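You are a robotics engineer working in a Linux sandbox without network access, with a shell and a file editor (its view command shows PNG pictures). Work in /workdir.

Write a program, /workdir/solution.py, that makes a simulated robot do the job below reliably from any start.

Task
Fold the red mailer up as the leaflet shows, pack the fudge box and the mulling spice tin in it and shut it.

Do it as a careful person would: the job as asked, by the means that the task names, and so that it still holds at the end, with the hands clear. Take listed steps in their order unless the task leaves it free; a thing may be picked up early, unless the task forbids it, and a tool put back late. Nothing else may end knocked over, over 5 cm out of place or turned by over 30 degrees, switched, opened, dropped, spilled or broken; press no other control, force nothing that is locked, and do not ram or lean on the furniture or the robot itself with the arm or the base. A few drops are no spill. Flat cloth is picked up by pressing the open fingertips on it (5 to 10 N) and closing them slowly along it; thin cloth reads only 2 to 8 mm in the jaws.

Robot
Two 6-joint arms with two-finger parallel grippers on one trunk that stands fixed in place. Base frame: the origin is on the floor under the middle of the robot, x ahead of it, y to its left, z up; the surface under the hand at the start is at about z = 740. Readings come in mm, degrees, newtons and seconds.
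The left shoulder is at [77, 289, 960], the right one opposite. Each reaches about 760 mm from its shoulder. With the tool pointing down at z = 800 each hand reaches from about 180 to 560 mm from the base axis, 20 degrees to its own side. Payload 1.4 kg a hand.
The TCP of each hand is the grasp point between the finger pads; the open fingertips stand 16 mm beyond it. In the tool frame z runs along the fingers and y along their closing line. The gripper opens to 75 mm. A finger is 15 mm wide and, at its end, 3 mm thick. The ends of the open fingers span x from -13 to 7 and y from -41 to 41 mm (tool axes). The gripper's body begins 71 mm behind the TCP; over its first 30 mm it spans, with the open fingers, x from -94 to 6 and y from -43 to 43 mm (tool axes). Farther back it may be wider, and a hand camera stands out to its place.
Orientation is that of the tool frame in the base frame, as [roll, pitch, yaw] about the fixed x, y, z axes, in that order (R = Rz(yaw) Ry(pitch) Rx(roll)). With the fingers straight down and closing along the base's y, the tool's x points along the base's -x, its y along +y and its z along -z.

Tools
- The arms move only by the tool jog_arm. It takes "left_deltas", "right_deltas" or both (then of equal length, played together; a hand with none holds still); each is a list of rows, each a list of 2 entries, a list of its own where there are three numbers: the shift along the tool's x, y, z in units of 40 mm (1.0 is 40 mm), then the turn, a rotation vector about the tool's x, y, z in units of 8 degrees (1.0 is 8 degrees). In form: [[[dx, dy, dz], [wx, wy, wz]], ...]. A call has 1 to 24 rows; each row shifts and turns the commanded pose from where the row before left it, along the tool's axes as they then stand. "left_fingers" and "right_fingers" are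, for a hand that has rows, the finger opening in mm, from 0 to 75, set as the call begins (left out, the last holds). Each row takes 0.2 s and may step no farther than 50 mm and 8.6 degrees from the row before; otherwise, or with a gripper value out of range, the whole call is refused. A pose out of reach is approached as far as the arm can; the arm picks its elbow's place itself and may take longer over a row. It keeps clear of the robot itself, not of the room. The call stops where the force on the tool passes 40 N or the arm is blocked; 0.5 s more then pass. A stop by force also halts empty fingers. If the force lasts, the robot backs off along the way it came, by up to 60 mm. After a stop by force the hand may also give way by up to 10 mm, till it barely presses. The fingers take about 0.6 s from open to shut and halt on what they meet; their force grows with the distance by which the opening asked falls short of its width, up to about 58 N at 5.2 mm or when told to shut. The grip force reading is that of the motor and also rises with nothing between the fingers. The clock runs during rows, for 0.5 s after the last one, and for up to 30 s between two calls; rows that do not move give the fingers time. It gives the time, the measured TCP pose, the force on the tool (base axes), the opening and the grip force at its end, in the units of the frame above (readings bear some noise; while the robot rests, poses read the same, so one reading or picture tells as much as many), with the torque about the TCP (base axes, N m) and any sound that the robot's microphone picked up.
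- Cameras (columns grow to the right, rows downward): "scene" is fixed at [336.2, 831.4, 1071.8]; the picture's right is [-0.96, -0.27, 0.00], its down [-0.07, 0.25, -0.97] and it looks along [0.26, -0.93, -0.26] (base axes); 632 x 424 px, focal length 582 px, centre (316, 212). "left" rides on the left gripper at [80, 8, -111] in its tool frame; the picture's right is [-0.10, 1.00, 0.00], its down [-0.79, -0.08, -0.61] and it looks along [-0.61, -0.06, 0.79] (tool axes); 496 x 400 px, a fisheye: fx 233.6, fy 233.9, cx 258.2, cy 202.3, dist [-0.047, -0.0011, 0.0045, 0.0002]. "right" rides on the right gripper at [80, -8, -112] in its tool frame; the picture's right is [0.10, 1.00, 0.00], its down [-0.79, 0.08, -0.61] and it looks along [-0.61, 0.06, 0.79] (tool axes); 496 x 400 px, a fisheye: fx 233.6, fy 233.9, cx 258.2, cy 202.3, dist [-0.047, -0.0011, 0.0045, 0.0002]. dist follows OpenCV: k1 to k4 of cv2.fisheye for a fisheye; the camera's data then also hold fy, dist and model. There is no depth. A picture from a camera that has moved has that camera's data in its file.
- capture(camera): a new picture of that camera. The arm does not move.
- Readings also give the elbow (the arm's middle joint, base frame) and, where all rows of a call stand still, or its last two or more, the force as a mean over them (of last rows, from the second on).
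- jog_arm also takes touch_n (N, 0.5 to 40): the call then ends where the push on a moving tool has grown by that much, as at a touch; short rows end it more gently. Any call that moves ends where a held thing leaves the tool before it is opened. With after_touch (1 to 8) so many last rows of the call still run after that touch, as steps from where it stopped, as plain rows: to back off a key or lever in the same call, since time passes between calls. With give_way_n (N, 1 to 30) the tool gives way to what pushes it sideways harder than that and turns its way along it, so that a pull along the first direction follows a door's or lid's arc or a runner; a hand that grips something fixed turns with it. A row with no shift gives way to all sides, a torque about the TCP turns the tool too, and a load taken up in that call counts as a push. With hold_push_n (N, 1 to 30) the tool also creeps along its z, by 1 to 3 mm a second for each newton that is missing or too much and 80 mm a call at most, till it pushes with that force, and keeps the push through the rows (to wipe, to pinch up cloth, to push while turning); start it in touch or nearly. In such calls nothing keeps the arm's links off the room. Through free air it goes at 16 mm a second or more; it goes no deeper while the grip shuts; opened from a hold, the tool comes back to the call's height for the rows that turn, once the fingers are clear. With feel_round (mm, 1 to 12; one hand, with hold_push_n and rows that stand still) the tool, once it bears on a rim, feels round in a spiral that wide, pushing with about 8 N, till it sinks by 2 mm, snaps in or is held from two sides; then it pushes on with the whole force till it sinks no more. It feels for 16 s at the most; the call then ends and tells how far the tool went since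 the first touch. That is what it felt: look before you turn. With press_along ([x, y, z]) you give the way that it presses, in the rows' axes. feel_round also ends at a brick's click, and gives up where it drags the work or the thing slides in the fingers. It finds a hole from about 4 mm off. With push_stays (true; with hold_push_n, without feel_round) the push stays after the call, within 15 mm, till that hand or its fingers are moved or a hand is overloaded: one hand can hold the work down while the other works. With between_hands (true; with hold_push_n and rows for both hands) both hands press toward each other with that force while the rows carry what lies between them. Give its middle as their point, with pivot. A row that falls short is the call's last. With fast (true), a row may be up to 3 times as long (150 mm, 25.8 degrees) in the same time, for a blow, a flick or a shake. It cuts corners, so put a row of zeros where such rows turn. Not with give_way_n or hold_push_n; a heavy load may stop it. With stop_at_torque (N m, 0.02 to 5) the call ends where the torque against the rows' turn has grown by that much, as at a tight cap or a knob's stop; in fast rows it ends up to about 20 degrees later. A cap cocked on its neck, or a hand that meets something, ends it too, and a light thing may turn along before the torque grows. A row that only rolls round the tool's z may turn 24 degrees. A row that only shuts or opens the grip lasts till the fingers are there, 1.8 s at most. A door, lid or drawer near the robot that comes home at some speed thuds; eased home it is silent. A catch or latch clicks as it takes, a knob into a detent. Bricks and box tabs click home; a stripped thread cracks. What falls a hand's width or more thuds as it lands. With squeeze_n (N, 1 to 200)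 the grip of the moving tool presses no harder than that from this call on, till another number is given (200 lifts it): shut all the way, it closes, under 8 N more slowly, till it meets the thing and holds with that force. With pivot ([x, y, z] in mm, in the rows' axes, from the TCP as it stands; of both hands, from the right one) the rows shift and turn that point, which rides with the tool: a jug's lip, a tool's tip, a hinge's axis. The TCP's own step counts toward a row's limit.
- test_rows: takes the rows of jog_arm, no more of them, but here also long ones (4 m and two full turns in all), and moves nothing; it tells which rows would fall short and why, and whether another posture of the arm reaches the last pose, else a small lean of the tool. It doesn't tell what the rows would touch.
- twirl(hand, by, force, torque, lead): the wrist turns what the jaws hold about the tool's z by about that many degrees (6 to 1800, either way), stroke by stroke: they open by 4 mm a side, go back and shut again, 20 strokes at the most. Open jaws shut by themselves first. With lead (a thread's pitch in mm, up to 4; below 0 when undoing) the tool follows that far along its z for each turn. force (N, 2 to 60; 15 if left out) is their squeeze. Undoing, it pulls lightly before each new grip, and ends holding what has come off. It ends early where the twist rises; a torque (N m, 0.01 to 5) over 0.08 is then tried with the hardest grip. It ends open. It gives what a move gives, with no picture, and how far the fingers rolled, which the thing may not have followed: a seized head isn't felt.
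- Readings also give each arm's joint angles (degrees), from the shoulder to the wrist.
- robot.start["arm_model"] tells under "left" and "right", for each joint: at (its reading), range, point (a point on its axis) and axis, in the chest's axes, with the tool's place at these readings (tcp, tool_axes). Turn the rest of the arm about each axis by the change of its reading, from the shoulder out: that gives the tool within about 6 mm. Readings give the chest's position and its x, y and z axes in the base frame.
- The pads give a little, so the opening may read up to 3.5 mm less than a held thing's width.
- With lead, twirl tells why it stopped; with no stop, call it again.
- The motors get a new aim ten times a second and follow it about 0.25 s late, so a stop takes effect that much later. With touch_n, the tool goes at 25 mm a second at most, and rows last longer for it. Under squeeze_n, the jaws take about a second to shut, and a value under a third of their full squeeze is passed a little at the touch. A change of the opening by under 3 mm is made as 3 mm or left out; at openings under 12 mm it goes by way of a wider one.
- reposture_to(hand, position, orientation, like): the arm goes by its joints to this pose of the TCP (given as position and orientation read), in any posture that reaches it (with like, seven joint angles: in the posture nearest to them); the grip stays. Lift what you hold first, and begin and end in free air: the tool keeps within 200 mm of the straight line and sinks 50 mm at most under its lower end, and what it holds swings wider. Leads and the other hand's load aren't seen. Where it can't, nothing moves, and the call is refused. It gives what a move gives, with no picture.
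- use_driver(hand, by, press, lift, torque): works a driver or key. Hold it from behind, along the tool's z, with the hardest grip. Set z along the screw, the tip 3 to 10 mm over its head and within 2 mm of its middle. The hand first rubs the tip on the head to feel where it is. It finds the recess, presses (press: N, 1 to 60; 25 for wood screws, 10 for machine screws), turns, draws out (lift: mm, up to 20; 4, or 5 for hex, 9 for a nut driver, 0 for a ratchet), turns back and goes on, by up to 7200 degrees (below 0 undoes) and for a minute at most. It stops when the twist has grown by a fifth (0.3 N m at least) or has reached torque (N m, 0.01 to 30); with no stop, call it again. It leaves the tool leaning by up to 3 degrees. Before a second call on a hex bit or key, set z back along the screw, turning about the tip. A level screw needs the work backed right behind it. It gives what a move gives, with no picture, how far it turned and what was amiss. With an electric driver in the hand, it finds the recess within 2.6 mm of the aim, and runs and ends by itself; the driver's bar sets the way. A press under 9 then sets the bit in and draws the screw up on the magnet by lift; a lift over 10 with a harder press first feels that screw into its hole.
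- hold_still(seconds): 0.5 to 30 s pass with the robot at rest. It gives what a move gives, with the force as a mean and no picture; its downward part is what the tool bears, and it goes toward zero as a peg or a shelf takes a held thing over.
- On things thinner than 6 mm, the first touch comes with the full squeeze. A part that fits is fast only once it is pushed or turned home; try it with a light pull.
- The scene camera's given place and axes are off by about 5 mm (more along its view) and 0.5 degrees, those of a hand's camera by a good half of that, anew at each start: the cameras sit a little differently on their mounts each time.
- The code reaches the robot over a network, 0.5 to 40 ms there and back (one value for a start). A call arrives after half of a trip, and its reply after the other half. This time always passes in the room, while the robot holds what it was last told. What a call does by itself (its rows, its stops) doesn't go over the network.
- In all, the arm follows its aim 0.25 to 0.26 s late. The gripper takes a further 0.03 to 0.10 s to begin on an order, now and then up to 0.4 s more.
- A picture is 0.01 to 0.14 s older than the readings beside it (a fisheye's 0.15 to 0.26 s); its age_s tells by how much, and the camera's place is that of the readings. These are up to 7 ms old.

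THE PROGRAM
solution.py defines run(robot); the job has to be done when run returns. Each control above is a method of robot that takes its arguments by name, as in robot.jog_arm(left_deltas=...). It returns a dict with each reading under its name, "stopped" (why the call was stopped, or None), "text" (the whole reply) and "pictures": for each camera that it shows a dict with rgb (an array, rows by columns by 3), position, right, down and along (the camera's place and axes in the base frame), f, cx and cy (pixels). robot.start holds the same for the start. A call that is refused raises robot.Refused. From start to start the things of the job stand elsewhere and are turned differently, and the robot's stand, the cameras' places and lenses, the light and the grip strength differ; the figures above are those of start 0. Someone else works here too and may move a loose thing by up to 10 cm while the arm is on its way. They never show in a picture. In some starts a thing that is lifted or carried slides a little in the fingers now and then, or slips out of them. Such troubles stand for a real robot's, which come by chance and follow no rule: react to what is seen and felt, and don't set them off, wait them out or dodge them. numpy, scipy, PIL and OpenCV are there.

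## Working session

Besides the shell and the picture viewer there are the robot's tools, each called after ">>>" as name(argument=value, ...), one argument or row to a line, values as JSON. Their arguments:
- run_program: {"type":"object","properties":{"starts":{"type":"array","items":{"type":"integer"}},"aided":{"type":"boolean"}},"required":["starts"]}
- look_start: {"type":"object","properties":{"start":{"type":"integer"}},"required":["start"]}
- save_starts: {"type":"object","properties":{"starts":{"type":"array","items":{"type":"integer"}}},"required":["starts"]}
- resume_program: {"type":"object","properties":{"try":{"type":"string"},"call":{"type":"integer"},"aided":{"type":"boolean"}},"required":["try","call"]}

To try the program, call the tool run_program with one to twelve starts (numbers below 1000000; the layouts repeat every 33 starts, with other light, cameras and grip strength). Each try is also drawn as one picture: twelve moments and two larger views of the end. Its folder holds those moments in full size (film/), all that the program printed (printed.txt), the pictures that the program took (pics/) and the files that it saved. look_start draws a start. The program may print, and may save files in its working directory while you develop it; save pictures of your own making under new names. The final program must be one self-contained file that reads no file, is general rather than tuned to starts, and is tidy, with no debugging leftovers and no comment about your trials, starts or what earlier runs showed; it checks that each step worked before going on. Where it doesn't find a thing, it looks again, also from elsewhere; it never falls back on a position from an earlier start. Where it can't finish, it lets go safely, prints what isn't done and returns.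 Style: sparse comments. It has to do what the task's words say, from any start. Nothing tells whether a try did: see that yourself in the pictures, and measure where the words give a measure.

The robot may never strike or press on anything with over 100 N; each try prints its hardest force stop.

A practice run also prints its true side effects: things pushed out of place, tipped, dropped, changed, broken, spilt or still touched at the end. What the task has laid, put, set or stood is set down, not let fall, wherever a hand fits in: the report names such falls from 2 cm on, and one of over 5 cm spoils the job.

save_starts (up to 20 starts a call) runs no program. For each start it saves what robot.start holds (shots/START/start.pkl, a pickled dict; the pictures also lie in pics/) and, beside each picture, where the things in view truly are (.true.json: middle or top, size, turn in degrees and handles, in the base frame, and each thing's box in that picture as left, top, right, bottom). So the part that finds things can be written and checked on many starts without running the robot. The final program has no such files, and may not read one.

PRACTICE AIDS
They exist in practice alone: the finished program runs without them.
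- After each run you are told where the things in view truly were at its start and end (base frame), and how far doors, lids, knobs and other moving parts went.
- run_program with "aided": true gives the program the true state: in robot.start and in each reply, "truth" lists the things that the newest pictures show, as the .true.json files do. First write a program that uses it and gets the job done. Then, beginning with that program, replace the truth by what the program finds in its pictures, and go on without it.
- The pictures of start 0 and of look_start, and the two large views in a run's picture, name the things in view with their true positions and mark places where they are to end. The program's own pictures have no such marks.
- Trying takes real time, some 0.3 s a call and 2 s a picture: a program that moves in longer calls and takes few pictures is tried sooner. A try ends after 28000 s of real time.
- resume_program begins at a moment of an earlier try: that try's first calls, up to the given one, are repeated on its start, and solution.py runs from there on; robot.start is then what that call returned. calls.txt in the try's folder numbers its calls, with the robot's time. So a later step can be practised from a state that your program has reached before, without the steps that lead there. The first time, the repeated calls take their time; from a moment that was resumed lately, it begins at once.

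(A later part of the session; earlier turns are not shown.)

```bash
cd /workdir && cat src/a_core.py
```

```text
"""Folds the red mailer, packs the fudge box and the spice tin in it and shuts it.

The hand cameras' pictures are matched with a model of the blank; one filter keeps the mailer's place, the angles of
its creases and the arms' true geometry. Card springs back, so each crease is bent too far and then measured.
Lengths are in mm, angles in degrees, forces in N.
"""
import re
from contextlib import suppress
from itertools import product

import cv2
import numpy as np
from scipy.ndimage import map_coordinates
from scipy.optimize import least_squares
from scipy.spatial import ConvexHull
from scipy.spatial.transform import Rotation

HANDS = ('left', 'right')
SIDE = {'left': 1, 'right': -1}
OTHER = {'left': 'right', 'right': 'left'}
TABLE = 740.0
inv = np.linalg.inv
norm = np.linalg.norm


class Trouble(Exception):
    pass


# ---------------------------------------------------------------- geometry

def unit(v):
    v = np.asarray(v, float)
    return v / norm(v)


def pose(p=(0, 0, 0), R=None):
    M = np.eye(4)
    M[:3, 3] = p
    if R is not None:
        M[:3, :3] = R
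    return M


def rot(axis, deg):
    c, s = np.cos(np.radians(deg)), np.sin(np.radians(deg))
    if axis == 'x':
        return np.array([[1, 0, 0], [0, c, -s], [0, s, c]])
    if axis == 'y':
        return np.array([[c, 0, s], [0, 1, 0], [-s, 0, c]])
    return np.array([[c, -s, 0], [s, c, 0], [0, 0, 1]])


def turn(v):
    return cv2.Rodrigues(np.radians(np.asarray(v, float)))[0]


def turn_of(R):
    return np.degrees(Rotation.from_matrix(R).as_rotvec())


def nudge(v):
    return pose(v[:3], turn(v[3:6]))


def gap(A, B):
    return np.r_[A[:3, :3].T @ (B[:3, 3] - A[:3, 3]), turn_of(A[:3, :3].T @ B[:3, :3])]


def blend(A, B, t):
    return A @ nudge(gap(A, B) * t)


def apply(M, X):
    return np.asarray(X, float) @ M[:3, :3].T + M[:3, 3]


def planar(x, y, yaw):
    return pose([x, y, TABLE], rot('z', yaw))


def yaw_of(M):
    return np.degrees(np.arctan2(M[1, 0], M[0, 0]))


def wrap(a, period=360):
    return (a + period / 2) % period - period / 2


DOWN = np.diag([-1., 1., -1.])
TIP = (0, 0, 16)


def lean(azimuth, tilt, roll=0):
    """Fingers tilted from straight down toward the azimuth."""
    return rot('z', azimuth) @ rot('y', -tilt) @ DOWN @ rot('z', roll)


def facing(camera, azimuth=0, tilt=0):
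    """The camera's side toward one azimuth, then the fingers tilted toward the other."""
    return lean(azimuth, tilt, azimuth + 180 - camera)


def put(p, R, point=TIP):
    """Tool pose that has the tool's point at p."""
    return pose(np.asarray(p, float) - R @ np.asarray(point, float), R)


# ---------------------------------------------------------------- kinematics

LOW = np.array([-148, -88, 2, -88, 2, -118.])
HIGH = np.array([173, 118, 175, 88, 178, 118.])
STIFFNESS = np.array([80, 80, 80, 10, 10, 10.])
UPPER, FORE, WRIST, HAND = 264.0, 252.2, 74.0, np.array([44, 0, 166.6])


def links(h, q):
    """Points and axes of the six joints, and the TCP pose."""
    s = SIDE[h]
    R = rot('z', -s * q[0])
    a, b, c = np.radians([q[1], q[1] + q[2] - 13.76, q[1] + q[2] + q[3]])
    steps = np.array([[0, 0, 0], [20, 0, 0], [UPPER * np.sin(a), 0, UPPER * np.cos(a)],
                      [FORE * np.sin(b), 0, FORE * np.cos(b)], [WRIST * np.sin(c), 0, WRIST * np.cos(c)], [0, 0, 0]])
    points = np.array([60, 300 * s, 960.]) + np.cumsum(steps, 0) @ R.T
    P = R @ rot('y', np.degrees(c))
    H = P @ rot('x', -s * (q[4] - 90)) @ rot('z', -s * q[5])
    axes = np.array([[0, 0, -s], R[:, 1], R[:, 1], R[:, 1], -s * P[:, 0], -s * H[:, 2]])
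    return points, axes, pose(points[5] + H @ HAND, H)


def forward(h, q):
    return links(h, q)[2]


def inverse(h, P):
    """Joint angles for a TCP pose, and how far they are from their limits."""
    s = SIDE[h]
    R = P[:3, :3]
    w = P[:3, 3] - R @ HAND - [60, 300 * s, 960.]
    yaw = np.degrees(np.arctan2(w[1], w[0]))
    z = R[:, 2] @ rot('z', yaw)
    pitch = np.degrees(np.arctan2(z[0], z[2])) % 360
    side = np.degrees(np.arcsin(np.clip(-z[1], -1, 1)))
    roll = yaw_of((rot('z', yaw) @ rot('y', pitch) @ rot('x', side)).T @ R)
    out = np.hypot(w[0], w[1]) - 20 - WRIST * np.sin(np.radians(pitch))
    up = w[2] - WRIST * np.cos(np.radians(pitch))
    far = np.hypot(out, up)
    bend = np.arccos(np.clip((far ** 2 - UPPER ** 2 - FORE ** 2) / (2 * UPPER * FORE), -1, 1))
    q1 = np.degrees(np.arctan2(out, up) - np.arctan2(FORE * np.sin(bend), UPPER + FORE * np.cos(bend)))
    q2 = np.degrees(bend) + 13.76
    q = np.array([-s * yaw, q1, q2, pitch - q1 - q2, 90 - s * side, -s * roll])
    return q, min((q - LOW).min(), (HIGH - q).min(), (UPPER + FORE - far) / 2)


def torques(h, q, force, point=TIP):
    points, axes, P = links(h, q)
    return (np.cross(apply(P, point) - points, force) * axes).sum(1) / 1000


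def weight_torques(h, q):
    points, axes, P = links(h, q)
    masses = ((1.2, points[1:3].mean(0), 2), (1.0, points[2:4].mean(0), 3), (1.3, apply(P, [-44, 0, -130]), 6))
    tau = np.zeros(6)
    for m, c, n in masses:
        d = c - points[:n]
        tau[:n] += 0.00981 * m * (d[:, 0] * axes[:n, 1] - d[:, 1] * axes[:n, 0])
    return tau


# ---------------------------------------------------------------- cameras

def camera_pose(pic):
    U, _, V = np.linalg.svd(np.column_stack([pic['right'], pic['down'], pic['along']]))
    return pose(pic['position'], U @ V)


def distort(t, k):
    return 1 + t * t * (k[0] + t * t * (k[1] + t * t * (k[2] + t * t * k[3])))


def project(pic, C, X):
    Y = (np.asarray(X, float) - C[:3, 3]) @ C[:3, :3]
    if 'dist' in pic:
        r = np.hypot(Y[..., 0], Y[..., 1]) + 1e-9
        t = np.minimum(np.arctan2(r, Y[..., 2]), 1.6)
        k = t * distort(t, pic['dist']) / r
    else:
        k = 1 / np.maximum(Y[..., 2], 1e-3)
    return np.stack([pic['cx'] + pic['f'] * k * Y[..., 0], pic['cy'] + pic.get('fy', pic['f']) * k * Y[..., 1]], -1)


def rays(pic, C, uv):
    uv = np.asarray(uv, float)
    x, y = (uv[..., 0] - pic['cx']) / pic['f'], (uv[..., 1] - pic['cy']) / pic.get('fy', pic['f'])
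    d = np.hypot(x, y) + 1e-9
    t = np.arctan(d)
    if 'dist' in pic:
        for _ in range(8):
            t = d / distort(t, pic['dist'])
    return np.stack([np.sin(t) * x / d, np.sin(t) * y / d, np.cos(t)], -1) @ C[:3, :3].T


def sample(img, uv):
    return map_coordinates(img, [uv[..., 1], uv[..., 0]], order=1, mode='constant', cval=0)


def fingertip_pixel(pic, guess):
    x0, y0 = int(guess[0]) - 20, int(guess[1]) - 20
    w = cv2.resize(pic['rgb'][y0:y0 + 50, x0:x0 + 40, 0].astype(np.float32), None, fx=4, fy=4,
                   interpolation=cv2.INTER_CUBIC)
    labels = cv2.connectedComponents((w < np.percentile(w[150:], 15) + 35).astype(np.uint8))[1]
    ys, xs = np.nonzero(labels == np.bincount(labels[-8:].ravel(), minlength=2)[1:].argmax() + 1)
    if not len(ys) or ys.min() < 25 or ys.min() > 150:
        return None
    y, x = ys.min(), xs[ys <= ys.min() + 1].mean()
    column = w[:, int(x)]
    light, dark = np.median(column[y - 24:y - 10]), np.median(column[y + 4:y + 14])
    y += 6
    while y > 0 and column[y] < (light + dark) / 2:
        y -= 1
    return np.array([x0 + (x + .5) / 4 - .5, y0 + (y + 1) / 4 - .5]) if light - dark > 45 else None


# ---------------------------------------------------------------- arms

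# Joint offsets, camera on its mount, shoulder mount, give of the joints under load, backlash.
CAL_MEAN = np.r_[np.zeros(12), 3, 0, 0, 0, -.9, 0, .15, .06, .02, .3, .5, .3, .08, 0, 0, .15, .08, .1]
CAL_SPREAD = np.r_[1, 1.2, 1.2, 2.5, 2.5, 2.5, .4, .4, .8, .35, .35, .35, 10, 6, 3, .4, .7, .4,
                   .02, .03, .03, .15, .2, .02, .01, .01, .01, .08, .08, .01]


class Arm:
    """Relates the motors' readings to where the hand truly is."""

    def __init__(self, h, start):
        self.h = h
        self.cal = CAL_MEAN.copy()
        self.read(start)
        self.aim = self.reading.copy()
        self.goal = self.pose()
        self.lens = start['pictures'][h]
        self.mount = inv(self.reading) @ camera_pose(self.lens)
        self.given_mount = self.mount.copy()
        self.tips, self.white = [], None
        self.drag = np.array([[.27, .85, .55, .5, .5, .45]] * 2)
        self.load = np.zeros(6)
        self.push = (np.zeros(3), TIP)

    def read(self, reply):
        h = self.h
        self.reading = pose(reply[h + '_position'],
                            Rotation.from_euler('xyz', reply[h + '_orientation'], degrees=True).as_matrix())
        self.q = inverse(h, self.reading)[0]
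        self.width, self.grip = reply[h + '_width'], reply[h + '_grip_force']
        self.force = np.array(reply.get(h + '_mean force', reply[h + '_wrist_force']), float) #dev

    def pose(self, q=None, cal=None, load=0):
        q = self.q if q is None else q
        c = self.cal if cal is None else cal
        tau = weight_torques(self.h, q) - load
        P = forward(self.h, q + c[:6] + c[18:24] * tau + c[24:30] * np.tanh(tau / .1))
        shoulder = np.array([60, 300 * SIDE[self.h], 920.])
        return pose(shoulder + c[12:15], turn(c[15:18])) @ pose(-shoulder) @ P

    def now(self):
        return self.pose(load=self.load)

    def miss(self, point=TIP):
        return apply(self.goal, point) - apply(self.now(), point)

    def softness(self, point=TIP):
        """Millimetres that the point gives for each newton."""
        J = np.array([torques(self.h, self.q, d, point) for d in np.eye(3)])
        return 1000 * (J / STIFFNESS) @ J.T

    def camera(self, q=None, cal=None, load=None):
        c = self.cal if cal is None else cal
        return self.pose(q, c, self.load if load is None else load) @ self.mount @ nudge(c[6:12])

    def solve(self, P, load=0):
        Q = P
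        for _ in range(3):
            q = inverse(self.h, Q)[0]
            Q = forward(self.h, q) @ inv(self.pose(q, load=load)) @ P
        return inverse(self.h, Q)

    def sight_tips(self, pic):
        """The open fingertips in the picture fix the camera's place on its mount."""
        X = np.array([[5.2, s * (self.width / 2 + 1.8), 16] for s in (-1, 1)])
        seen = [fingertip_pixel(pic, u) for u in project(pic, self.given_mount, X)]
        if self.width < 70 or any(u is None for u in seen):
            return
        fit = least_squares(lambda v: np.r_[(project(pic, pose(v) @ self.given_mount, X) - seen).ravel(), v / 8],
                            np.zeros(3))
        if fit.cost < 2:
            self.tips.append(fit.x)
            self.mount = pose(np.median(self.tips, 0)) @ self.given_mount


class Hands:
    """Moves both arms along true poses, making up for the joints' friction and softness."""

    def __init__(self, robot):
        self.robot = robot
        self.arm = {h: Arm(h, robot.start) for h in HANDS}
        self.reply = robot.start
        self.clicks, self.carrying = 0, False

    def take(self, reply):
        self.reply = reply
        self.clicks += reply['text'].count('click')
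        for arm in self.arm.values():
            arm.read(reply)
        return reply

    def picture(self, name):
        return self.robot.capture(camera=name)['pictures'][name]

    def move(self, left=None, right=None, force=None, fingers=None, step=30, spin=7, wait=1, **options):
        """left, right: a pose or a list of them. force: {hand: (force or one per pose, tool point)} to exert."""
        ways = {h: list(w) if isinstance(w, list) else [w] for h, w in zip(HANDS, (left, right)) if w is not None}
        force = force or {}
        for h in force:
            ways.setdefault(h, [self.arm[h].goal])
        count = max(map(len, ways.values()))
        ways = {h: [self.arm[h].goal] + w + w[-1:] * (count - len(w)) for h, w in ways.items()}
        poses, marks = {h: [] for h in ways}, []
        for i in range(count):
            gaps = [gap(w[i], w[i + 1]) for w in ways.values()]
            n = max(1, int(np.ceil(max(max(norm(g[:3]) / step, norm(g[3:]) / spin) for g in gaps) - 1e-6)))
            marks += [i - 1 + (j + 1) / n for j in range(n)]
            for h, w in ways.items():
                poses[h] += [blend(w[i], w[i + 1], (j + 1) / n) for j in range(n)]
        aims, heading = {}, {}
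        for h in poses:
            pushes, point = force.get(h, (np.zeros(3), TIP))
            pushes = np.atleast_2d(pushes)
            pushes = np.column_stack([np.interp(marks, range(len(pushes)), f) for f in pushes.T])
            aims[h], heading[h] = self.aims_for(h, poses[h], pushes, point)
        if not self.send(aims, wait, fingers or {}, options):
            return False
        for h in poses:
            arm = self.arm[h]
            arm.goal = poses[h][-1]
            if not arm.load.any():
                lag = (inverse(h, arm.aim)[0] - arm.q) * heading[h]
                for j in np.nonzero(heading[h] * (lag < 2.5))[0]:
                    k = int(heading[h][j] > 0)
                    arm.drag[k, j] += .6 * (np.clip(lag[j], .1, 1.6) - arm.drag[k, j])
        return True

    def grip(self, h, opening, wait=4, **options):
        """Sets the fingers while the arm keeps its aim."""
        return self.send({h: [self.arm[h].aim]}, wait, {h: opening}, options)

    def aims_for(self, h, poses, pushes, point):
        arm = self.arm[h]
        q_at, aims, heading = arm.q.copy(), [], np.zeros(6)
        for P, push in zip(poses, pushes):
            q, margin = arm.solve(P)
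            load = torques(h, q, push, point)
            if load.any():
                q, margin = arm.solve(P, load)
            if margin < -3:
                raise Trouble('a pose is out of the %s arm\'s reach' % h)
            moving = np.abs(q - q_at) > .08
            heading = np.sign(q - q_at) * moving
            q_at = np.where(moving, q, q_at)
            q = q + heading * np.where(heading > 0, arm.drag[1], arm.drag[0]) + np.degrees(load / STIFFNESS)
            q = np.clip(q, LOW + .5, HIGH - .5)
            q[2] = max(q[2], 17)
            aims.append(forward(h, q))
        arm.load, arm.push = load, (push, point)
        return aims, heading

    def send(self, aims, wait, fingers, options):
        for h, opening in fingers.items():
            options[h + '_fingers'] = float(np.clip(opening, 0, 75))
            aims.setdefault(h, [self.arm[h].aim] * len(next(iter(aims.values()))))
        rows = {h: [] for h in aims}
        last = {h: self.arm[h].aim for h in aims}
        for i in range(len(next(iter(aims.values())))):
            gaps = [gap(last[h], aims[h][i]) for h in aims]
            n = int(np.ceil(max(max(norm(g[:3]) / 48, norm(g[3:]) / 8.4, 1e-6) for g in gaps)))
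            for h in aims:
                rows[h] += [blend(last[h], aims[h][i], (j + 1) / n) for j in range(n)]
                last[h] = aims[h][i]
        rows = {h: r + r[-1:] * wait for h, r in rows.items()}
        count = len(next(iter(rows.values())))
        for first in range(0, count, 24):
            for h in rows:
                arm, deltas = self.arm[h], []
                for P in rows[h][first:first + 24]:
                    g = gap(arm.aim, P)
                    deltas.append([(g[:3] / 40).tolist(), (g[3:] / 8).tolist()])
                    arm.aim = P
                options[h + '_deltas'] = deltas
            try:
                reply = self.take(self.robot.jog_arm(**options))
            except self.robot.Refused as refusal:
                for h in rows:
                    self.anchor(h)
                    self.arm[h].goal = self.arm[h].now()
                raise Trouble('a move was refused (%s)' % refusal)
            if slip := not self.carrying and re.search(r'stopped in row (\d+).*left the tool', reply['text']):
                rest = {h: rows.get(h, [arm.aim] * count)[first + int(slip[1]) - 1:] for h, arm in self.arm.items()}
                for h in HANDS:
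                    self.anchor(h)
                return self.send(rest, 0, {}, options)
            short = [h for h in rows if h + ' hand out of reach' in reply['text']]
            if reply['stopped'] or short:
                for h in HANDS if reply['stopped'] else short:
                    arm = self.arm[h]
                    self.anchor(h)
                    arm.load, arm.push = np.zeros(6), (np.zeros(3), TIP)
                    arm.goal = arm.now()
                return False
        return True

    def anchor(self, h):
        """After a call that was cut short the aim is set anew to where the arm stands."""
        self.arm[h].aim = self.arm[h].reading.copy()
        with suppress(self.robot.Refused):
            self.take(self.robot.reposture_to(hand=h, position=self.reply[h + '_position'],
                                              orientation=self.reply[h + '_orientation']))

    def settle(self, *hands, within=1.0, point=TIP):
        """Repeats the last goal till the fingertips are there."""
        for _ in range(4):
            off = [h for h in hands if norm(self.arm[h].miss(point)) > within]
            if not off or not self.move(**{h: self.arm[h].goal for h in off}, wait=0):
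                break

    def insist(self, h, along, point=TIP, within=1.0, most=14, tries=4):
        """Pushes harder or less along these directions till the fingertip is at its goal."""
        arm, along = self.arm[h], np.atleast_2d(along)
        for _ in range(tries):
            miss = along @ arm.miss(point)
            if norm(miss) < within:
                return True
            push = arm.push[0] + np.linalg.solve(along @ arm.softness(point) @ along.T, miss) @ along
            if not self.move(force={h: (push * min(1, most / norm(push)), point)}):
                return False
        return norm(along @ arm.miss(point)) < 2 * within
```

```bash
cd /workdir && ls runs/101_start66001 | head -30 | tr '\n' ' '; echo; cat dev/sm.py | head -50; grep -n -i "stop\|40 N\|force" runs/101_start66001/*.txt | cut -c1-260 | head
```

```text
L1.pkl L10.pkl L100.pkl L100_ok.jpg L10_ok.jpg L115.pkl L115_ok.jpg L119.pkl L119_ok.jpg L12.pkl L12_ok.jpg L131.pkl L131_ok.jpg L135.pkl L135_ok.jpg L14.pkl L14_ok.jpg L150.pkl L150_ok.jpg L157.pkl L157_ok.jpg L16.pkl L16_ok.jpg L170.pkl L170_ok.jpg L172.pkl L172_ok.jpg L175.pkl L175_ok.jpg L177.pkl 
"""summary of runs: sm.py 077 [-v]"""
import sys,glob,re,os
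for d in sorted(glob.glob(f'/workdir/runs/{sys.argv[1]}*')):
    L=open(d+'/log.txt').read().split('\n') if os.path.exists(d+'/log.txt') else []
    o=[]; last=None
    for l in L:
        if l.startswith('CHECKPOINT'):
            p=l.split(); last=l
            if 'curled' not in p[1]: o.append(''.join(w[0] for w in p[1].split('_'))+':'+p[3])
        elif l.startswith('TROUBLE'): o.append('\n   TROUBLE '+l[8:].split(' Traceback')[0][:70].split('  ')[0]+'\n  ')
        elif l.startswith('GAVE'): o.append(l[:90])
        elif ' LOST ' in l or ' BAD ' in l: o.append(re.sub(r'\[(\d+)\] look (.) (\w).*',r'<\3\1>',l))
        elif 'NOT SEEN' in l: o.append('<N%s>'%l.split(']')[0][1:])
        elif l.startswith(' ') and '!' in l[:5] and 'left the tool' not in l and 'click' not in l: o.append('{%s %s}'%(l.split()[1],re.sub(r"stopped in row \d+ ",'',l.split('[',1)[1])[1:42]))
        elif 'Error' in l: o.append(l[:120])
    print(os.path.basename(d),' '.join(o))
    if last: print('    ',re.sub(r"\{.*\}",'',last)[11:].replace('?',''))
    p=open(d+'/printed.txt').read().strip().split('\n')[-1] if os.path.exists(d+'/printed.txt') else ''
    print('    ',p[:150])
runs/101_start66001/log.txt:19:   ! 46 ['stopped in row 16 (right hand): the force on the tool passed its limit at 40 N (the readings are from after the stop); the commanded pose is now the measured one'] [1 -1 4] [-1 0 0]
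runs/101_start66001/log.txt:120:   ! 276 ['stopped in row 4 (left hand): the held thing left the tool; '] [1 1 0] [0 0 1]
runs/101_start66001/log.txt:122:   ! 280 ['stopped in row 4 (left hand): the held thing left the tool; '] [-1 0 2] [-1 -1 2]
runs/101_start66001/log.txt:123:   ! 281 ['stopped (left hand): the held thing left the tool; the comma'] [0 -1 -0] [0 0 1]
runs/101_start66001/log.txt:150:   ! 318 ['stopped in row 5 (right hand): the held thing left the tool;'] [-1 1 -1] [0 1 -1]
runs/101_start66001/log.txt:152:   ! 322 ['heard: click, click', 'stopped in row 3 (right hand): the held thing left the tool;'] [-1 -1 -1] [0 0 1]
runs/101_start66001/log.txt:219:   ! 457 ['stopped in row 3 (right hand): the held thing left the tool;'] [-1 0 0] [1 0 1]
runs/101_start66001/log.txt:226:   ! 466 ['stopped in row 2 (right hand): the held thing left the tool;'] [-1 0 1] [0 1 3]
```

```bash
cd /workdir && cat dev/dv.py | head -120
```

```text
# ================================================================ DEV
import os, pickle, glob, time, traceback
np.set_printoptions(precision=1, suppress=True, linewidth=220)
_lf = None; _real={}; _count={}
def say(*a):
    global _lf
    if _lf is None: _lf = open('log.txt', 'w')
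    print(*a, file=_lf, flush=True)
class Spy:
    def __init__(s, robot):
        s.r = robot; s.start = robot.start; s.Refused = robot.Refused; s.n = 0; s.truth = {}; s.note(robot.start); s.t=0
    def note(s, r):
        s.t=r.get('time',0) if 'time' in r else getattr(s,'t',0)
        for t in r.get('truth', []) or []: s.truth[t['name'].replace('red mailer ', '')] = dict(t, n=s.n)
    def __getattr__(s, k):
        def f(**kw):
            t0=time.time(); r = getattr(s.r, k)(**kw); s.n += 1; s.note(r); _real[k]=_real.get(k,0)+time.time()-t0; _count[k]=_count.get(k,0)+1
            extra = [l[:400] for l in r['text'].split('\n') if l and not l.startswith(('time', 'left_', 'right_', 'chest', 'stops so far')) and 'joints allow' not in l]
            if extra and k not in ('capture','test_rows'): say('   !', s.n, [e[:60 if 'left the tool' in e else 330] for e in extra], *([vec(r[h+'_wrist_force']) for h in HANDS] if r.get('stopped') else []))
            return r
        return f
SHORT = {'front wall':'F','back wall':'B','left front ear':'lfe','right front ear':'rfe','left back ear':'lbe','right back ear':'rbe','left outer wall':'lo','right outer wall':'ro','left wall top':'lt','right wall top':'rt','left inner wall':'li','right inner wall':'ri','lid':'L','left lid wing':'lw','right lid wing':'rw','tuck flap':'T'}
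_shown={}
def angles_text(spy,every=False):
    o=[]
    for n, t in sorted(spy.truth.items()):
        if n in SHORT and (abs(t['now']-_shown.get(n,0))>1.5 or every and abs(t['now'])>1.5):
            _shown[n]=t['now']; o.append(f"{SHORT[n]}={t['now']:.0f}{'' if t['n']==spy.n else '?'}")
    return ' '.join(o)
PIV={'front wall':(0,-56.5),'back wall':(0,56.5),'lid':(0,119.4),'tuck flap':(0,229)}
for _h,_s in OUT.items(): PIV.update({_h+' outer wall':(93.3*_s,0),_h+' wall top':(156.3*_s,0),_h+' inner wall':(163.1*_s,0),_h+' front ear':(90*_s,-88.8),_h+' back ear':(90*_s,88.8),_h+' lid wing':(82.2*_s,172.7)})
def true_angles(spy): return {n:t['now'] for n,t in spy.truth.items() if n in PANELS}
def true_box(spy):
    m = spy.truth['red mailer']; F=frames(true_angles(spy)); a=[[0,0]]; b=[m['centre'][:2]]
    for n,t in spy.truth.items():
        if n in PIV and t['n']==m['n']: a.append(apply(F[n],[*PIV[n],1.5])[:2]); b.append(t['pivot'][:2])
    a=np.array(a); b=np.array(b)
    o=least_squares(lambda v:np.r_[(a@rot('z',v[2])[:2,:2].T+v[:2]-b).ravel(),v[2]-m['yaw']],[*m['centre'][:2],m['yaw']],loss='soft_l1')
    return planar(*o.x)
def vec(v,d=0): return '['+' '.join(f'{x:.{d}f}'.replace('-0','0',1) if abs(x)<.5*10**-d else f'{x:.{d}f}' for x in v)+']'
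def box_text(spy,B):
    m = spy.truth.get('red mailer')
    if not m: return ''
    return vec(gap(B,true_box(spy))[[0,1,5]],1)+(f" tilt{m['tilt']:.0f}" if m['tilt']>.7 else '')+('' if m['n']==spy.n else '?')
def show(W, tag, hs=HANDS, point=TIP):
    H=W.hands; spy = H.robot; o = f'[{spy.n}] {tag:7s}'; I = inv(W.B)
    for h in hs:
        a = H.arm[h]; o += f" {h[0]}:{vec(apply(I @ a.now(), point))} e{vec(apply(I @ a.now(), point) - apply(I @ a.goal, point))}"+(f" f{vec(I[:3,:3]@a.push[0])}" if a.push[0].any() else '')+f" w{a.width:.1f}"+(f' g{a.grip:.0f}' if a.grip>3 else '')
    say(o, '|', angles_text(spy), '|', box_text(spy,W.B))
def tab_text(W,side):
    t=true_angles(W.hands.robot); p=apply(frames(t)[side+' inner wall'],[OUT[side]*226.9,0,1.5]); return f"tab{abs(p[0]):.1f},{p[2]:.1f}"
def overlay(v,e):
    im=(255*(v.pic['rgb'][:,:,::-1]/255.)**.75).astype(np.uint8); k=1.3; im=cv2.resize(im,None,fx=k,fy=k,interpolation=cv2.INTER_CUBIC)
    for c in cv2.findContours(v.free.copy(),cv2.RETR_LIST,cv2.CHAIN_APPROX_NONE)[0]: cv2.polylines(im,[((c+.5)*k).astype(np.int32)],True,(255,120,0),1)
    for u,f,d,c in zip(e['u'],e['found'],e['denied'],e['cut']):
        cv2.circle(im,tuple(np.round(((u+.5)*k-.5)*8).astype(int).tolist()),9,((255,255,0) if c else (0,255,0)) if f else (255,0,255) if d else (128,128,128),-1,cv2.LINE_AA,3)
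    return im
def report_look(T,view,fit,tag,before=None):
    spy=T.hands.robot; e=fit['edges']; t=true_angles(spy); o=f"[{spy.n}] look {view.arm.h[0]} {tag} {e['found'].sum()}/{e['denied'].sum()}/{len(e['u'])} s{fit['surprise']:.0f}"
    if before: o+=' d'+vec(gap(inv(before[0])@before[1],inv(T.B)@view.camera()),1)
    A=T.angles if tag=='ok' else dict(zip(CREASES,fit['angles']))
    o+=' '+' '.join(f"{SHORT[n]}={A[n]:.0f}~{T.doubt(n):.0f}({t.get(n,np.nan):.0f})" for n in CREASES if abs(A[n]-t.get(n,A[n]))>2.5 or T.doubt(n)>3 or n in getattr(T,'searched',()))
    say(o,'|',box_text(spy,T.B))
    cv2.imwrite(f'L{spy.n}_{tag}.jpg',overlay(view,e))
def dump_look(T,view,search):
    spy=T.hands.robot; arms={h:{k:v for k,v in a.__dict__.items() if k!='lens'} for h,a in T.hands.arm.items()}
    pickle.dump(dict(x=T.x,P=T.P.astype(np.float32),rocking=T.rocking,edge=T.table_edge,pic=view.pic,h=view.arm.h,arms=arms,search=search,truth=spy.truth,n=spy.n,extra={k:v for k,v in T.__dict__.items() if k not in ('hands','x','P','view')}),open(f'L{spy.n}.pkl','wb'))
def report_item(W,name,item):
    spy=W.hands.robot; t=spy.truth.get(name)
    if item is None: return say(f'[{spy.n}] item',name[:5],'NOT SEEN')
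    o=f"[{spy.n}] item {name[:5]} {vec([*item['pose'][:2,3],yaw_of(item['pose'])])} e{item['doubt']:.1f} {item['size'][2]} z{item['pose'][2,3]-740:.0f}"
    if t: g=gap(planar(*t['centre'][:2],t['yaw']),item['pose']); o+=' off'+vec([g[0],g[1],wrap(g[5],180)])
    say(o)
def snap(W, cam, tag):
    p = W.hands.picture(cam); cv2.imwrite(f'{tag}_{cam}.png', p['rgb'][:, :, ::-1]); return p
def checkpoint(W, name):
    H=W.hands; spy=H.robot; skip=lambda d,*k:{a:b for a,b in d.items() if a not in k}
    pickle.dump(dict(W=skip(W.__dict__,'hands','eye','carry'),H=skip(H.__dict__,'robot','arm'),arm={h:a.__dict__ for h,a in H.arm.items()},T=skip(W.eye.__dict__,'hands','view'),n=spy.n,truth=spy.truth),open(f'cp_{name}.pkl','wb'))
    say('CHECKPOINT', name, os.path.basename(os.getcwd()), spy.n, f't={spy.t:.0f} cpu={time.process_time():.0f}', {k[:3]:(_count[k],round(v)) for k,v in _real.items()}, vec(W.eye.x[60:63]), angles_text(spy,True))
def restore(robot, run, name, cls=None):
    d = pickle.load(open(sorted(glob.glob(f'/workdir/runs/{run}*/cp_{name}.pkl'),key=len)[0], 'rb')); spy = Spy(robot); spy.n = d['n']; spy.truth = d['truth'] | spy.truth
    class Old:
        start=dict(d['H']['reply'],pictures={h:d['arm'][h]['lens'] for h in HANDS})
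    W=(cls or Job)(Old); W.__dict__.update(d['W']); W.hands.__dict__.update(d['H']); W.hands.robot=spy; W.eye.__dict__.update(d['T'])
    for h in HANDS: W.hands.arm[h].__dict__.update(d['arm'][h])
    for i in W.lying.values(): i.setdefault('floor',TABLE)
    return W
Job=Packer
def go_on(robot,run=None,name=None,until=None,prepare=None):
    W=restore(robot,run,name) if run else Job(Spy(robot)); names=[s[1].__name__ for s in STEPS]
    if prepare: prepare(W)
    try:
        for what,step,creases in STEPS[names.index(name)+1 if name in names else 0:]:
            if isinstance(wrong:=carry_out(W,step,creases),Exception): say('GAVE UP',what,wrong); print('GAVE UP',what,wrong); return W
            checkpoint(W,step.__name__)
            if step.__name__==until: return W
        take_hands_away(W); show(W,'END'); print('DONE')
    except Exception: say(traceback.format_exc()[-900:]); print('CRASH')
    return W
```

```bash
cd /workdir; sed -n 12,24p runs/101_start66001/log.txt | cut -c1-260; echo; grep -n "passed its limit" runs/101_start*/log.txt | cut -c1-330; echo; grep -n "  ! " runs/101_start66005/log.txt | cut -c1-220; echo;  grep -n "  ! " runs/101_start66011/log.txt | cut -c1-220
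```

```text
[26] item fudge [403 480 179] e1.8 18 z0 off[1 2 -1]
[29] item mulli [387 -238 114] e2.3 18 z0 off[0 -4 0]
[33] picked  r:[30 -276 2] e[-4 -1 -2] w47.6 g17 |  | [0.4 1.4 0.0]
[39] item mulli [399 -478 -1] e2.1 18 z0 off[7 -1 -1]
CHECKPOINT set_both_aside 101_start66001 40 t=73 cpu=9 {'cap': (12, 13), 'jog': (28, 69)} [427 36 -15] 
drag 9 of 9
[43] look r ok 188/0/215 s4 d[0.2 -0.6 0.5 -0.3 -0.2 -0.1]  | [-0.5 1.2 -0.1]
   ! 46 ['stopped in row 16 (right hand): the force on the tool passed its limit at 40 N (the readings are from after the stop); the commanded pose is now the measured one'] [1 -1 4] [-1 0 0]
[50] look r ok 167/0/174 s32 d[-70.1 -9.4 -8.4 -0.1 7.3 -6.6]  | [-0.1 2.9 -0.1]
[51] look l ok 231/1/257 s3 d[-1.6 0.6 1.1 0.0 0.0 0.0]  | [0.0 2.4 0.1]
drag 5 of 5
[54] look r ok 128/0/134 s3 d[-0.6 0.3 -0.5 -0.1 -0.1 0.0]  | [0.3 2.0 0.1]
[59] look r ok 152/0/159 s2 d[-13.8 0.6 1.5 0.0 2.2 -2.1]  | [0.8 2.2 0.0]

runs/101_start66001/log.txt:19:   ! 46 ['stopped in row 16 (right hand): the force on the tool passed its limit at 40 N (the readings are from after the stop); the commanded pose is now the measured one'] [1 -1 4] [-1 0 0]
runs/101_start66005/log.txt:145:   ! 281 ['heard: click, click', 'stopped in row 2 (right hand): the force on the tool passed its limit at 44 N (the readings are from after the stop); the commanded pose is now the measured one'] [1 -1 0] [0 0 2]
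runs/101_start66011/log.txt:28:   ! 72 ['stopped in row 5 (right hand): the force on the tool passed its limit at 40 N (the readings are from after the stop); the commanded pose is now the measured one'] [-1 0 1] [-0 1 0]
runs/101_start66011/log.txt:153:   ! 304 ['heard: click, click', 'stopped in row 2 (right hand): the force on the tool passed its limit at 46 N (the readings are from after the stop); the commanded pose is now the measured one'] [1 -1 -1] [0 -1 2]

115:   ! 241 ['heard: click, click']
145:   ! 281 ['heard: click, click', 'stopped in row 2 (right hand): the force on the tool passed its limit at 44 N (the readings are from after the stop); the commanded pose is now the measured one'] [1 -1 0] [0 0 2]

28:   ! 72 ['stopped in row 5 (right hand): the force on the tool passed its limit at 40 N (the readings are from after the stop); the commanded pose is now the measured one'] [-1 0 1] [-0 1 0]
117:   ! 257 ['stopped in row 4 (left hand): the held thing left the tool; '] [-1 0 0] [0 -0 1]
123:   ! 265 ['heard: click, click']
153:   ! 304 ['heard: click, click', 'stopped in row 2 (right hand): the force on the tool passed its limit at 46 N (the readings are from after the stop); the commanded pose is now the measured one'] [1 -1 -1] [0 -1 2]
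```

```bash
cd /workdir && cat src/g_tray.py
```

```text
# ---------------------------------------------------------------- folding the tray

WORK_TRAY = planar(404, 0, -90)
EAR_WAYS = {  # height of the push, then the ear's angle with the hand's way of leaning
    'front': (35, [(-12, -88, -25, 16), (40, -88, -25, 15), (85, -88, -29, 18), (125, -94, -38, 16), (157, -96, -35, 2)]),
    'back': (18, [(-14, -86, -63, 3), (40, -114, -47, 4), (85, -135, -31, 18), (125, -145, -15, 25), (157, -135, 5, 38)])}
ROLL_UP = [  # the three creases, place of the fingertip on the inner wall, opening, the hand's lean, force
    (15, 3, 3, 205, -14, 0, -62, 9, .7), (30, 8, 8, 205, -14, 0, -65, 10, 1), (48, 17, 16, 205, -14, 0, -60, 13, 1.3),
    (65, 28, 26, 205, -12, 0, -50, 21, 1.6), (78, 37, 34, 203, -6, 25, -37, 29, 2), (80, 38, 35, 202, -2, 45, -30, 33, 2),
    (88, 45, 42, 201, 4, 55, -29, 36, 2.5)]
LOCKING = [  # opening, squeeze, push of the palm
    (36, 200, 4), (22, 200, 3), (9.3, 200, 3), (0, 13, 3), (0, 13, 22), (0, 18, 4), (0, 18, 28), (13, 200, 24),
    (0, 26, 3), (0, 26, 30), (13, 200, 26)]
PALM = (6, 0, -63)
STEEP = tilted(180, 4, 26)  # a hand that leans farther can catch the front wall's edge and lift the blank


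def crease_moment(length, angle, rest=0):
    """N mm with which a crease of this length resists."""
    return length / 30 * np.clip(angle - rest, 0, 12 + .4 * max(angle - 12, 0))


def on_panel(name, angle, point):
    """A point of the flat blank when this panel stands at the angle, and the way into its outer face."""
    M = frames({name: angle})[name]
    return apply(M, point), M[:3, 2]


def along_keys(keys, value):
    keys = np.array(keys, float)
    return [np.interp(value, keys[:, 0], column) for column in keys.T[1:]]


def wall_grasp(x, camera, leaning, angle):
    M = frames({'front wall': angle})['front wall'] @ inv(frames({'front wall': 90})['front wall'])
    return M @ put([x, -56.5, 37.5], tilted(camera, leaning, 0))


def side_creases(side):
    return [side + part for part in (' outer wall', ' wall top', ' inner wall')]


class Folder(Clearer):
    """Folds the blank into an open tray."""

    def __init__(self, robot):
        super().__init__(robot)
        self.holding, self.locked = {}, set()

    def measure(self, h, spans, within=2.5):
        """spans: for each crease that has changed, the least, the likeliest and the largest angle."""
        for name, (low, likely, high) in spans.items():
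            self.eye.expect({name: likely}, (high - low) / 5)
        self.inspect(h, {name: (span[0], span[2]) for name, span in spans.items()}, within)

    def pinch_up(self, spot, outward, sideways, press, squeeze):
        """Stands one fingertip on the spot, pinches the flap's edge with the other and rolls it up."""
        h, out = 'right', np.array([0, outward, 0.])
        arm, R = self.hands.arm[h], turn(out * sideways) @ facing(180)
        standing = lambda width: (0, -np.sign(R[:, 1] @ out) * width / 2, 16)
        rolled = lambda p, a, width=75: put(p, turn(np.cross(out, UP) * a) @ R, standing(width))
        p = np.array([*spot, 3 + abs(sideways) / 10])
        tipped = self.angles['back wall'] > 2.5  # the lid's weight then tips the blank, which misleads the eye
        (self.reach if tipped else self.approach)(h, rolled(p + 50 * UP, -2.8), 75)
        self.go(h, rolled(p + 10 * UP, -2.8))
        self.hands.settle(h)
        self.go(h, rolled(p - 2 * UP, -2.8), step=5, wait=0)
        self.go(h, rolled(p, -2.8), force=-press * UP, point=standing(75))
        self.hands.grip(h, 0, wait=8, squeeze_n=squeeze)
        tip = standing(arm.width)
        show(self, 'pinched', [h], tip) #dev
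        p[:2] = apply(self.at(h), tip)[:2]
        self.go(h, [rolled(p, a, arm.width) for a in np.linspace(3, 50, 7)], force=-press * UP, point=tip, spin=8, wait=0)
        show(self, 'rolled', [h], tip) #dev
        self.go(h, [raised(self.at(h), z) for z in (8, 20, 65)], opening=75, wait=0)
        self.eye.moved(3, 1.5)

    def lift_front_wall(self):
        for tries in range(6):
            if self.angles['front wall'] > 26 - 2 * tries:
                return
            self.pinch_up((-30, -49), -1, 6, 18, 14)
            self.measure('right', {'front wall': (-4, 22, 52)})
        raise Trouble('the front wall does not come up')

    def hold_base(self):
        P = put([0, -41, 3.5], STEEP)
        self.reach('right', raised(P, 75), 0)
        self.go('right', [raised(P, 8), raised(P, -1)], step=10, wait=0)
        self.go('right', P, force=-11 * UP)
        self.eye.loosen(5, 'front wall')

    def lean_on_base(self, R, newtons):
        self.go('right', put(apply(self.aim('right'), TIP), R), force=-newtons * UP, spin=5)
        show(self, 'lean', ['right']) #dev

    def leave_base(self):
        self.go('right', [raised(self.aim('right'), z) for z in (4, 30, 75)])

    def slide_back(self):
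        """The fingertips on its base slide a blank that has strayed back to the working place."""
        for _ in range(3):
            shift = (WORK_BLANK - self.B)[:3, 3]
            if norm(shift) < 45:
                return
            self.rest('left')
            self.hold_base()
            self.hands.move(right=pose(shift) @ self.hands.arm['right'].goal, step=22,
                            force={'right': (11 * (.55 * unit(shift) - UP), TIP)})
            self.go('right', self.at('right'), force=-8 * UP)
            self.eye.moved(14, 6, pose(shift) @ self.B)
            show(self, 'slid', ['right']) #dev
            self.inspect('left')
            self.leave_base()

    def lift_back_wall(self):
        for squeeze, x in product((12, 14, 10), (107, 104)):
            self.pinch_up((x, 46), 1, -12, 20, squeeze)
            self.eye.expect({'back wall': 16}, 3)
            self.hold_base()
            self.measure('left', {'back wall': (-2, 16, 40)}, 1.5)
            self.leave_base()
            self.slide_back()
            if self.angles['back wall'] > 11.5:
                return
            self.rest('left')
        raise Trouble('the back wall does not come up')

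    def overfold_back_wall(self):
        """Card springs back, so the wall is laid far over; gives the angle that it reached."""
        rest = self.angles['back wall']

        def at(angle, radius, tilt):
            p, inward = on_panel('back wall', angle, (0, 56.5 + radius, -3))
            return put(p, tilted(180, 8, -tilt)), inward * crease_moment(180, angle, rest) / radius

        keys = [(34, 185, 80), (43, 130, 80), (54, 70, 72), (72, 52, 62), (90, 55, 55), (110, 57, 47), (127, 58, 40)]
        keys = [key for key in keys if key[0] > rest]
        start = pose([0, 40, 0]) @ at(*keys[0])[0]
        if rest < 30:
            start = put([0, 315, max(30, 200 * np.sin(np.radians(rest)) - 22)], tilted(180, 8, -77))
        self.hold_base()
        self.lean_on_base(tilted(180, 4, 44), 21)
        self.approach('left', start, 0)
        if rest < 30:
            self.go('left', pose([0, -70, 0]) @ start)
        poses, forces = zip(*(at(*key) for key in keys))
        self.go('left', list(poses), force=forces, step=18)
        show(self, 'b127') #dev
        for angle, newtons in ((139, 8), (146, 14), (151, 19), (154, 22), (157, 25), (159, 28), (160, 31)):
            P, push = at(angle, 57, 183 - angle)
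            pressed = self.go('left', P, force=newtons * unit(push), step=8, wait=2)
            _, y, z = apply(self.at('left'), TIP)
            peak = 182.5 - np.degrees(np.arctan2(z - 1.5, 56.5 - y))
            show(self, 'b%d=%d' % (angle, peak)) #dev
            if peak > 155 and newtons >= 25 or not pressed:
                break
        self.go('left', [at(angle, 52, tilt)[0] for angle, tilt in ((140, 38), (115, 45), (90, 55), (70, 62))], step=15)
        self.go('left', pose([0, 60, 20]) @ self.aim('left'))
        self.lean_on_base(STEEP, 10)
        self.leave_base()
        self.eye.moved(4, 2)
        self.eye.expect({'lid': -9}, 5)
        self.measure('right', {'back wall': (50, 86, 102), **{side + ' back ear': (-52, -28, 8) for side in OUT}}, 4)
        return peak

    def backstop(self, height):
        """The left hand's shut fingers stand behind the back wall."""
        P = put(on_panel('back wall', self.angles['back wall'], (10, 56.5 + height, -4))[0], tilted(180, 3, -50))
        self.approach('left', pose([0, 30, 15]) @ P, 0)
        self.go('left', P, step=10)
        return P

    def overfold_front_wall(self, newtons):
        rest, R = self.angles['front wall'], tilted(180, 0, 10)
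        edge = on_panel('front wall', rest, (0, -120, 0))[0]
        self.approach('right', put([25, edge[1] - 26, 75], R), 0)
        stop = self.backstop(7)
        self.go('right', put([25, edge[1] - 16, np.clip(edge[2] - 12, 9, 40)], R))
        for angle, y, z in ((45, -98, 24), (60, -82, 32), (90, -61, 45), (120, -36, 44), (135, -25, 38)):
            if angle > rest + 8:
                push = on_panel('front wall', max(angle, 90), (0, 0, 0))[1] * crease_moment(180, angle, rest) / 48
                self.hands.move(left=self.B @ stop, right=self.B @ put([25, y, z], R), step=12, wait=0,
                                force={'right': (self.B[:3, :3] @ push, TIP), 'left': (-self.B[:3, 1] * push[1], TIP)})
                show(self, 'f%d' % angle) #dev
        for angle, share in ((142, .5), (148, 1)):
            p, inward = on_panel('front wall', angle, (25, -108.5, -2))
            self.go('right', put(p, R), force=newtons * share * unit(inward - .6 * UP), step=8, wait=2)
            show(self, 'f%d' % angle) #dev
        self.go('right', [put([25, y, z], R) for y, z in ((-30, 42), (-62, 52), (-90, 60), (-100, 95))], step=15)
        self.go('left', pose([0, 50, 25]) @ stop)
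        self.eye.moved(5, 3)
        self.eye.loosen(5, 'back wall')
        self.measure('right', {'front wall': (30, 80, 102), **{side + ' front ear': (-30, -4, 8) for side in OUT}}, 4)

    def fold_back_wall(self):
        for tries in range(3):
            self.slide_back()
            if self.angles['back wall'] < 11.5:
                self.lift_back_wall()
            peak = self.overfold_back_wall()
            if self.angles['back wall'] > 84 - 2 * tries - 3 * (peak > 156):
                return
        raise Trouble('the back wall does not stay up')

    def fold_front_wall(self):
        for newtons in (17, 24, 30):
            if self.angles['front wall'] >= 70:
                return
            self.slide_back()
            self.overfold_front_wall(newtons)
        if self.angles['front wall'] < 62:
            raise Trouble('the front wall does not stay up')

    def take(self, h, grasp, way_out, opening, width):
        """Grips the mailer where the function grasp says, coming against way_out (tool axes)."""
        for _ in range(3):
            self.approach(h, lambda: grasp() @ pose(way_out), opening)
            self.go(h, grasp(), step=15)
            self.hands.settle(h, within=1.5)
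            self.hands.grip(h, 0, wait=7, squeeze_n=30)
            show(self, 'took', [h]) #dev
            held = -2.5 < self.hands.arm[h].width - width < 2
            self.holding[h], self.eye.rocking = way_out, .4
            self.eye.moved(1.5, 1)
            if held:
                return
            self.let_go(h)
            self.eye.moved(6, 3)
        raise Trouble('the %s hand gets no hold of the mailer' % h)

    def let_go(self, h):
        if h in self.holding:
            self.go(h, self.aim(h), wait=0)
            self.hands.grip(h, 34, squeeze_n=200)
            self.go(h, self.aim(h) @ pose(self.holding.pop(h)))
            self.eye.rocking = .4 if self.holding else .1
            self.eye.moved(1.5, 1)

    def hold_front(self, h, grasp, angle, goal=None):
        """Grips the front wall, stands it at the angle and slides the mailer to the goal."""
        if h not in self.holding:
            self.take(h, lambda: wall_grasp(*grasp, self.angles['front wall']), 55 * wall_grasp(*grasp, 90)[2, :3], 36, 3)
        B, P = self.B, wall_grasp(*grasp, angle)
        if goal is not None:
            shift, by = (goal - B)[:2, 3], wrap(yaw_of(goal) - yaw_of(B))
            self.hands.move(**{h: [planar(*(B[:2, 3] + shift * t), yaw_of(B) + by * t) @ P for t in np.linspace(0, 1, 9)]},
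                            step=25, spin=6)
            self.eye.moved(5, 3, goal)
            self.eye.loosen(4, 'back wall')
        self.go(h, P, force=-6 * UP)
        self.eye.expect({'front wall': angle}, 2.5)
        show(self, 'held', [h]) #dev

    def turn_lid_away(self):
        if abs(wrap(yaw_of(self.B) + 90)) > 55:
            self.rest('left')
            self.hold_front('right', (20, 180, 0), 80, planar(415, -20, -50))
            self.free_front('right')
        self.rest('right')
        self.hold_front('left', (-40, 180, 35), 86, WORK_TRAY)

    def free_front(self, h):
        self.let_go(h)
        self.eye.loosen(7, 'front wall')

    def overfold_ear(self, side, which, peak):
        s, name, (height, ways) = OUT[side], '%s %s ear' % (side, which), EAR_WAYS[which]
        rest, y = self.angles[name], (56.5 + height) * (1 if which == 'back' else -1)

        def at(angle):
            M = frames({**self.angles, name: angle})[name]
            R = mirrored(s, UP, along_keys(ways, angle))[:3, :3]
            return put(apply(M, (s * 130, y, -4)), R), M[:3, 2] * crease_moment(55, angle, rest) / 40

        def start():
            behind = 51 * np.sin(np.radians(max(0, -self.angles[name]))) * np.sign(y)
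            return pose([0, behind, 0]) @ at(max(0, self.angles[name]) - 14)[0]

        self.approach(side, lambda: backed(start(), 55), 0)
        poses, forces = zip(*map(at, [*(a for a in (15, 40, 65, 85, 105, 125) if a > rest), peak]))
        self.go(side, [start(), *poses], force=[np.zeros(3), *forces], step=12)
        show(self, 'ear', [side]) #dev
        way = self.B[:3, :3] @ unit(forces[-1])
        if self.hands.arm[side].miss() @ way > 2:
            self.hands.insist(side, way, most=6)
            show(self, 'insist', [side]) #dev
        self.go(side, [raised(at(angle)[0], z) for angle, z in ((peak - 12, 0), (118, 12), (108, 80))], step=15)
        self.eye.moved(2, 1.5)
        self.eye.loosen(6, which + ' wall')
        self.measure(side, {name: (min(rest, 0) - 12, 84, 120)}, 4)

    def fold_ears(self, side):
        for which in ('back', 'front'):
            name, peak = '%s %s ear' % (side, which), 153
            for tries in range(4):
                if self.angles[name] > 77 - 3 * tries:
                    break
                peak = min(peak + 1.4 * (85 - self.angles[name]) * (tries > 0 and self.angles[name] > 55), 172)
                self.overfold_ear(side, which, peak)
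            else:
                if self.angles[name] < 65:
                    raise Trouble('the %s does not stay folded' % name)

    def right_back_wall(self, side):
        """Eases the back wall upright, so that its ear fits under the side's top."""
        at = lambda x, angle, off: mirrored(OUT[side], on_panel('back wall', angle, (x, 82.5, -off))[0], (-86, -63, 3))
        self.approach(side, lambda: at(150, self.angles['back wall'] - 14, 14), 0)
        self.go(side, at(80, self.angles['back wall'] - 14, 14))
        self.go(side, at(80, 94, 5), force=[0, -4, 0], step=8)
        show(self, 'upright', [side]) #dev
        self.go(side, [at(80, 70, 14), at(160, 70, 14)])
        self.eye.expect({'back wall': 83}, 4)
        self.eye.moved(4, 2)

    def get_under_side(self, side):
        """The holding hand tips the tray so that the other's fingertips can slide under the flap."""
        s, holder = OUT[side], OTHER[side]
        under = lambda x, z: mirrored(s, (x, -14, z), (-90, -60, 9))
        self.approach(side, under(258, 28), 0)
        G, edge = self.aim(holder), pose([-s * 93.3, 0, 0])
        tipped = lambda a: edge @ pose(R=rot('y', -s * a)) @ inv(edge) @ G
        self.go(holder, [tipped(a) for a in (3, 5, 7)], force=-4 * UP, step=8, spin=3)
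        show(self, 'tipped') #dev
        self.go(side, [under(235, 12), under(203, 12)], step=20)
        self.go(holder, [tipped(a) for a in (5, 3, 0)], force=-4 * UP, step=8, spin=3, wait=0)
        self.go(holder, G, force=-9 * UP)
        self.eye.moved(2, 1)
        self.eye.expect(dict(zip(side_creases(side), (6, 1, 1))), 2.5)
        self.eye.look(side)

    def curl_side(self, side):
        """Curls the side over the ears and ends with the fingers astride it."""
        s, names = OUT[side], side_creases(side)
        for *angles, x, y, opening, tilt_x, tilt_y, newtons in ROLL_UP:
            M, tip = frames(dict(zip(names, angles)))[names[2]], (0, s * (opening / 2 + 1.5 * (opening > 0)), 16)
            P = put(apply(M, (s * x, y, -2)), mirrored(s, UP, (-90, tilt_x, tilt_y))[:3, :3], tip)
            self.go(side, P, force=newtons * M[:3, 2], point=tip, opening=opening, step=12, wait=2 * (opening > 0))
            show(self, 's%d' % angles[0], [side], tip) #dev
        for y, z, opening, tilt in ((14, 38, 50, -22), (20, 28, 46, -12), (25, 19, 40, -4)):
            tip = (0, -s * opening / 2, 16)
            self.go(side, mirrored(s, (95, y, z), (-90, tilt, 42), tip), force=-2 * UP, point=tip, opening=opening, step=6)
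            show(self, 'z%d' % z, [side], tip) #dev

    def hold_for(self, side):
        if side == 'left':
            self.hold_front('right', (40, 0, -35), 90)
        else:
            self.hold_side('left')

    def press_side(self, side, opening, squeeze, newtons, outer=95):
        """The palm bears on the side's top while the outer finger stands at this distance from the middle."""
        s = OUT[side]
        P = mirrored(s, (outer, 26, 11), (-90, 0, 42), (0, -s * max(opening, 9.5) / 2, 16))
        pressed = self.go(side, P, force=-newtons * UP, point=PALM, opening=opening, squeeze_n=squeeze, step=6, wait=4)
        show(self, 'w%.1f/%d ' % (opening, squeeze) + tab_text(self, side), [side]) #dev
        if not pressed:
            self.hold_for(side)
        return pressed

    def lock_side(self, side):
        """The jaws bring the tabs over their slots and the palm presses them in; tells whether they clicked."""
        clicks = self.hands.clicks
        for step in LOCKING * 3:
            self.press_side(side, *step)
            if self.hands.clicks > clicks:
                break
            if step == LOCKING[0]:
                self.eye.moved(4, 2)
                self.eye.expect(dict(zip(side_creases(side), (90, 96, 57))), 3)
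                self.eye.look(side)
        if not self.press_side(side, 18, 200, 22, 99):
            self.press_side(side, 18, 200, 18, 99)
        show(self, 'open', [side]) #dev
        self.go(side, [self.aim(side), backed(self.aim(side), 80)], opening=24)
        self.eye.moved(2, 1.5)
        return self.hands.clicks > clicks

    def fold_side(self, side):
        names = side_creases(side)
        if side not in self.locked:
            self.hold_for(side)
            if not self.locked:
                self.right_back_wall(side)
            self.get_under_side(side)
            self.curl_side(side)
            checkpoint(self, side + '_curled') #dev
            if not self.lock_side(side):
                raise Trouble('the %s side does not lock' % side)
            self.eye.expect({**dict.fromkeys(names, 90), side + ' front ear': 90, side + ' back ear': 90}, 1.5)
            self.eye.expect({'front wall': 90, 'back wall': 90}, 1)
            self.inspect(side)
            self.locked.add(side)

    def hold_side(self, h):
        P = mirrored(OUT[h], (90, 0, 30), (-90, 0, 35))
        if h not in self.holding:
            self.take(h, lambda: P, -60 * UP, 34, 9)
        self.go(h, P, force=-6 * UP)

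    def fold_right_ears(self):
        self.turn_lid_away()
        self.fold_ears('right')

    def hand_over_front(self):
        if 'right' not in self.holding:
            self.free_front('left')
            self.rest('left')
        self.hold_front('right', (40, 0, -35), 86)

    def fold_left_ears(self):
        self.hand_over_front()
        self.fold_ears('left')

    def fold_left_side(self):
        self.hand_over_front()
        self.fold_side('left')

    def fold_right_side(self):
        self.let_go('right')
        self.rest('right')
        self.fold_side('right')
        self.let_go('left')
```

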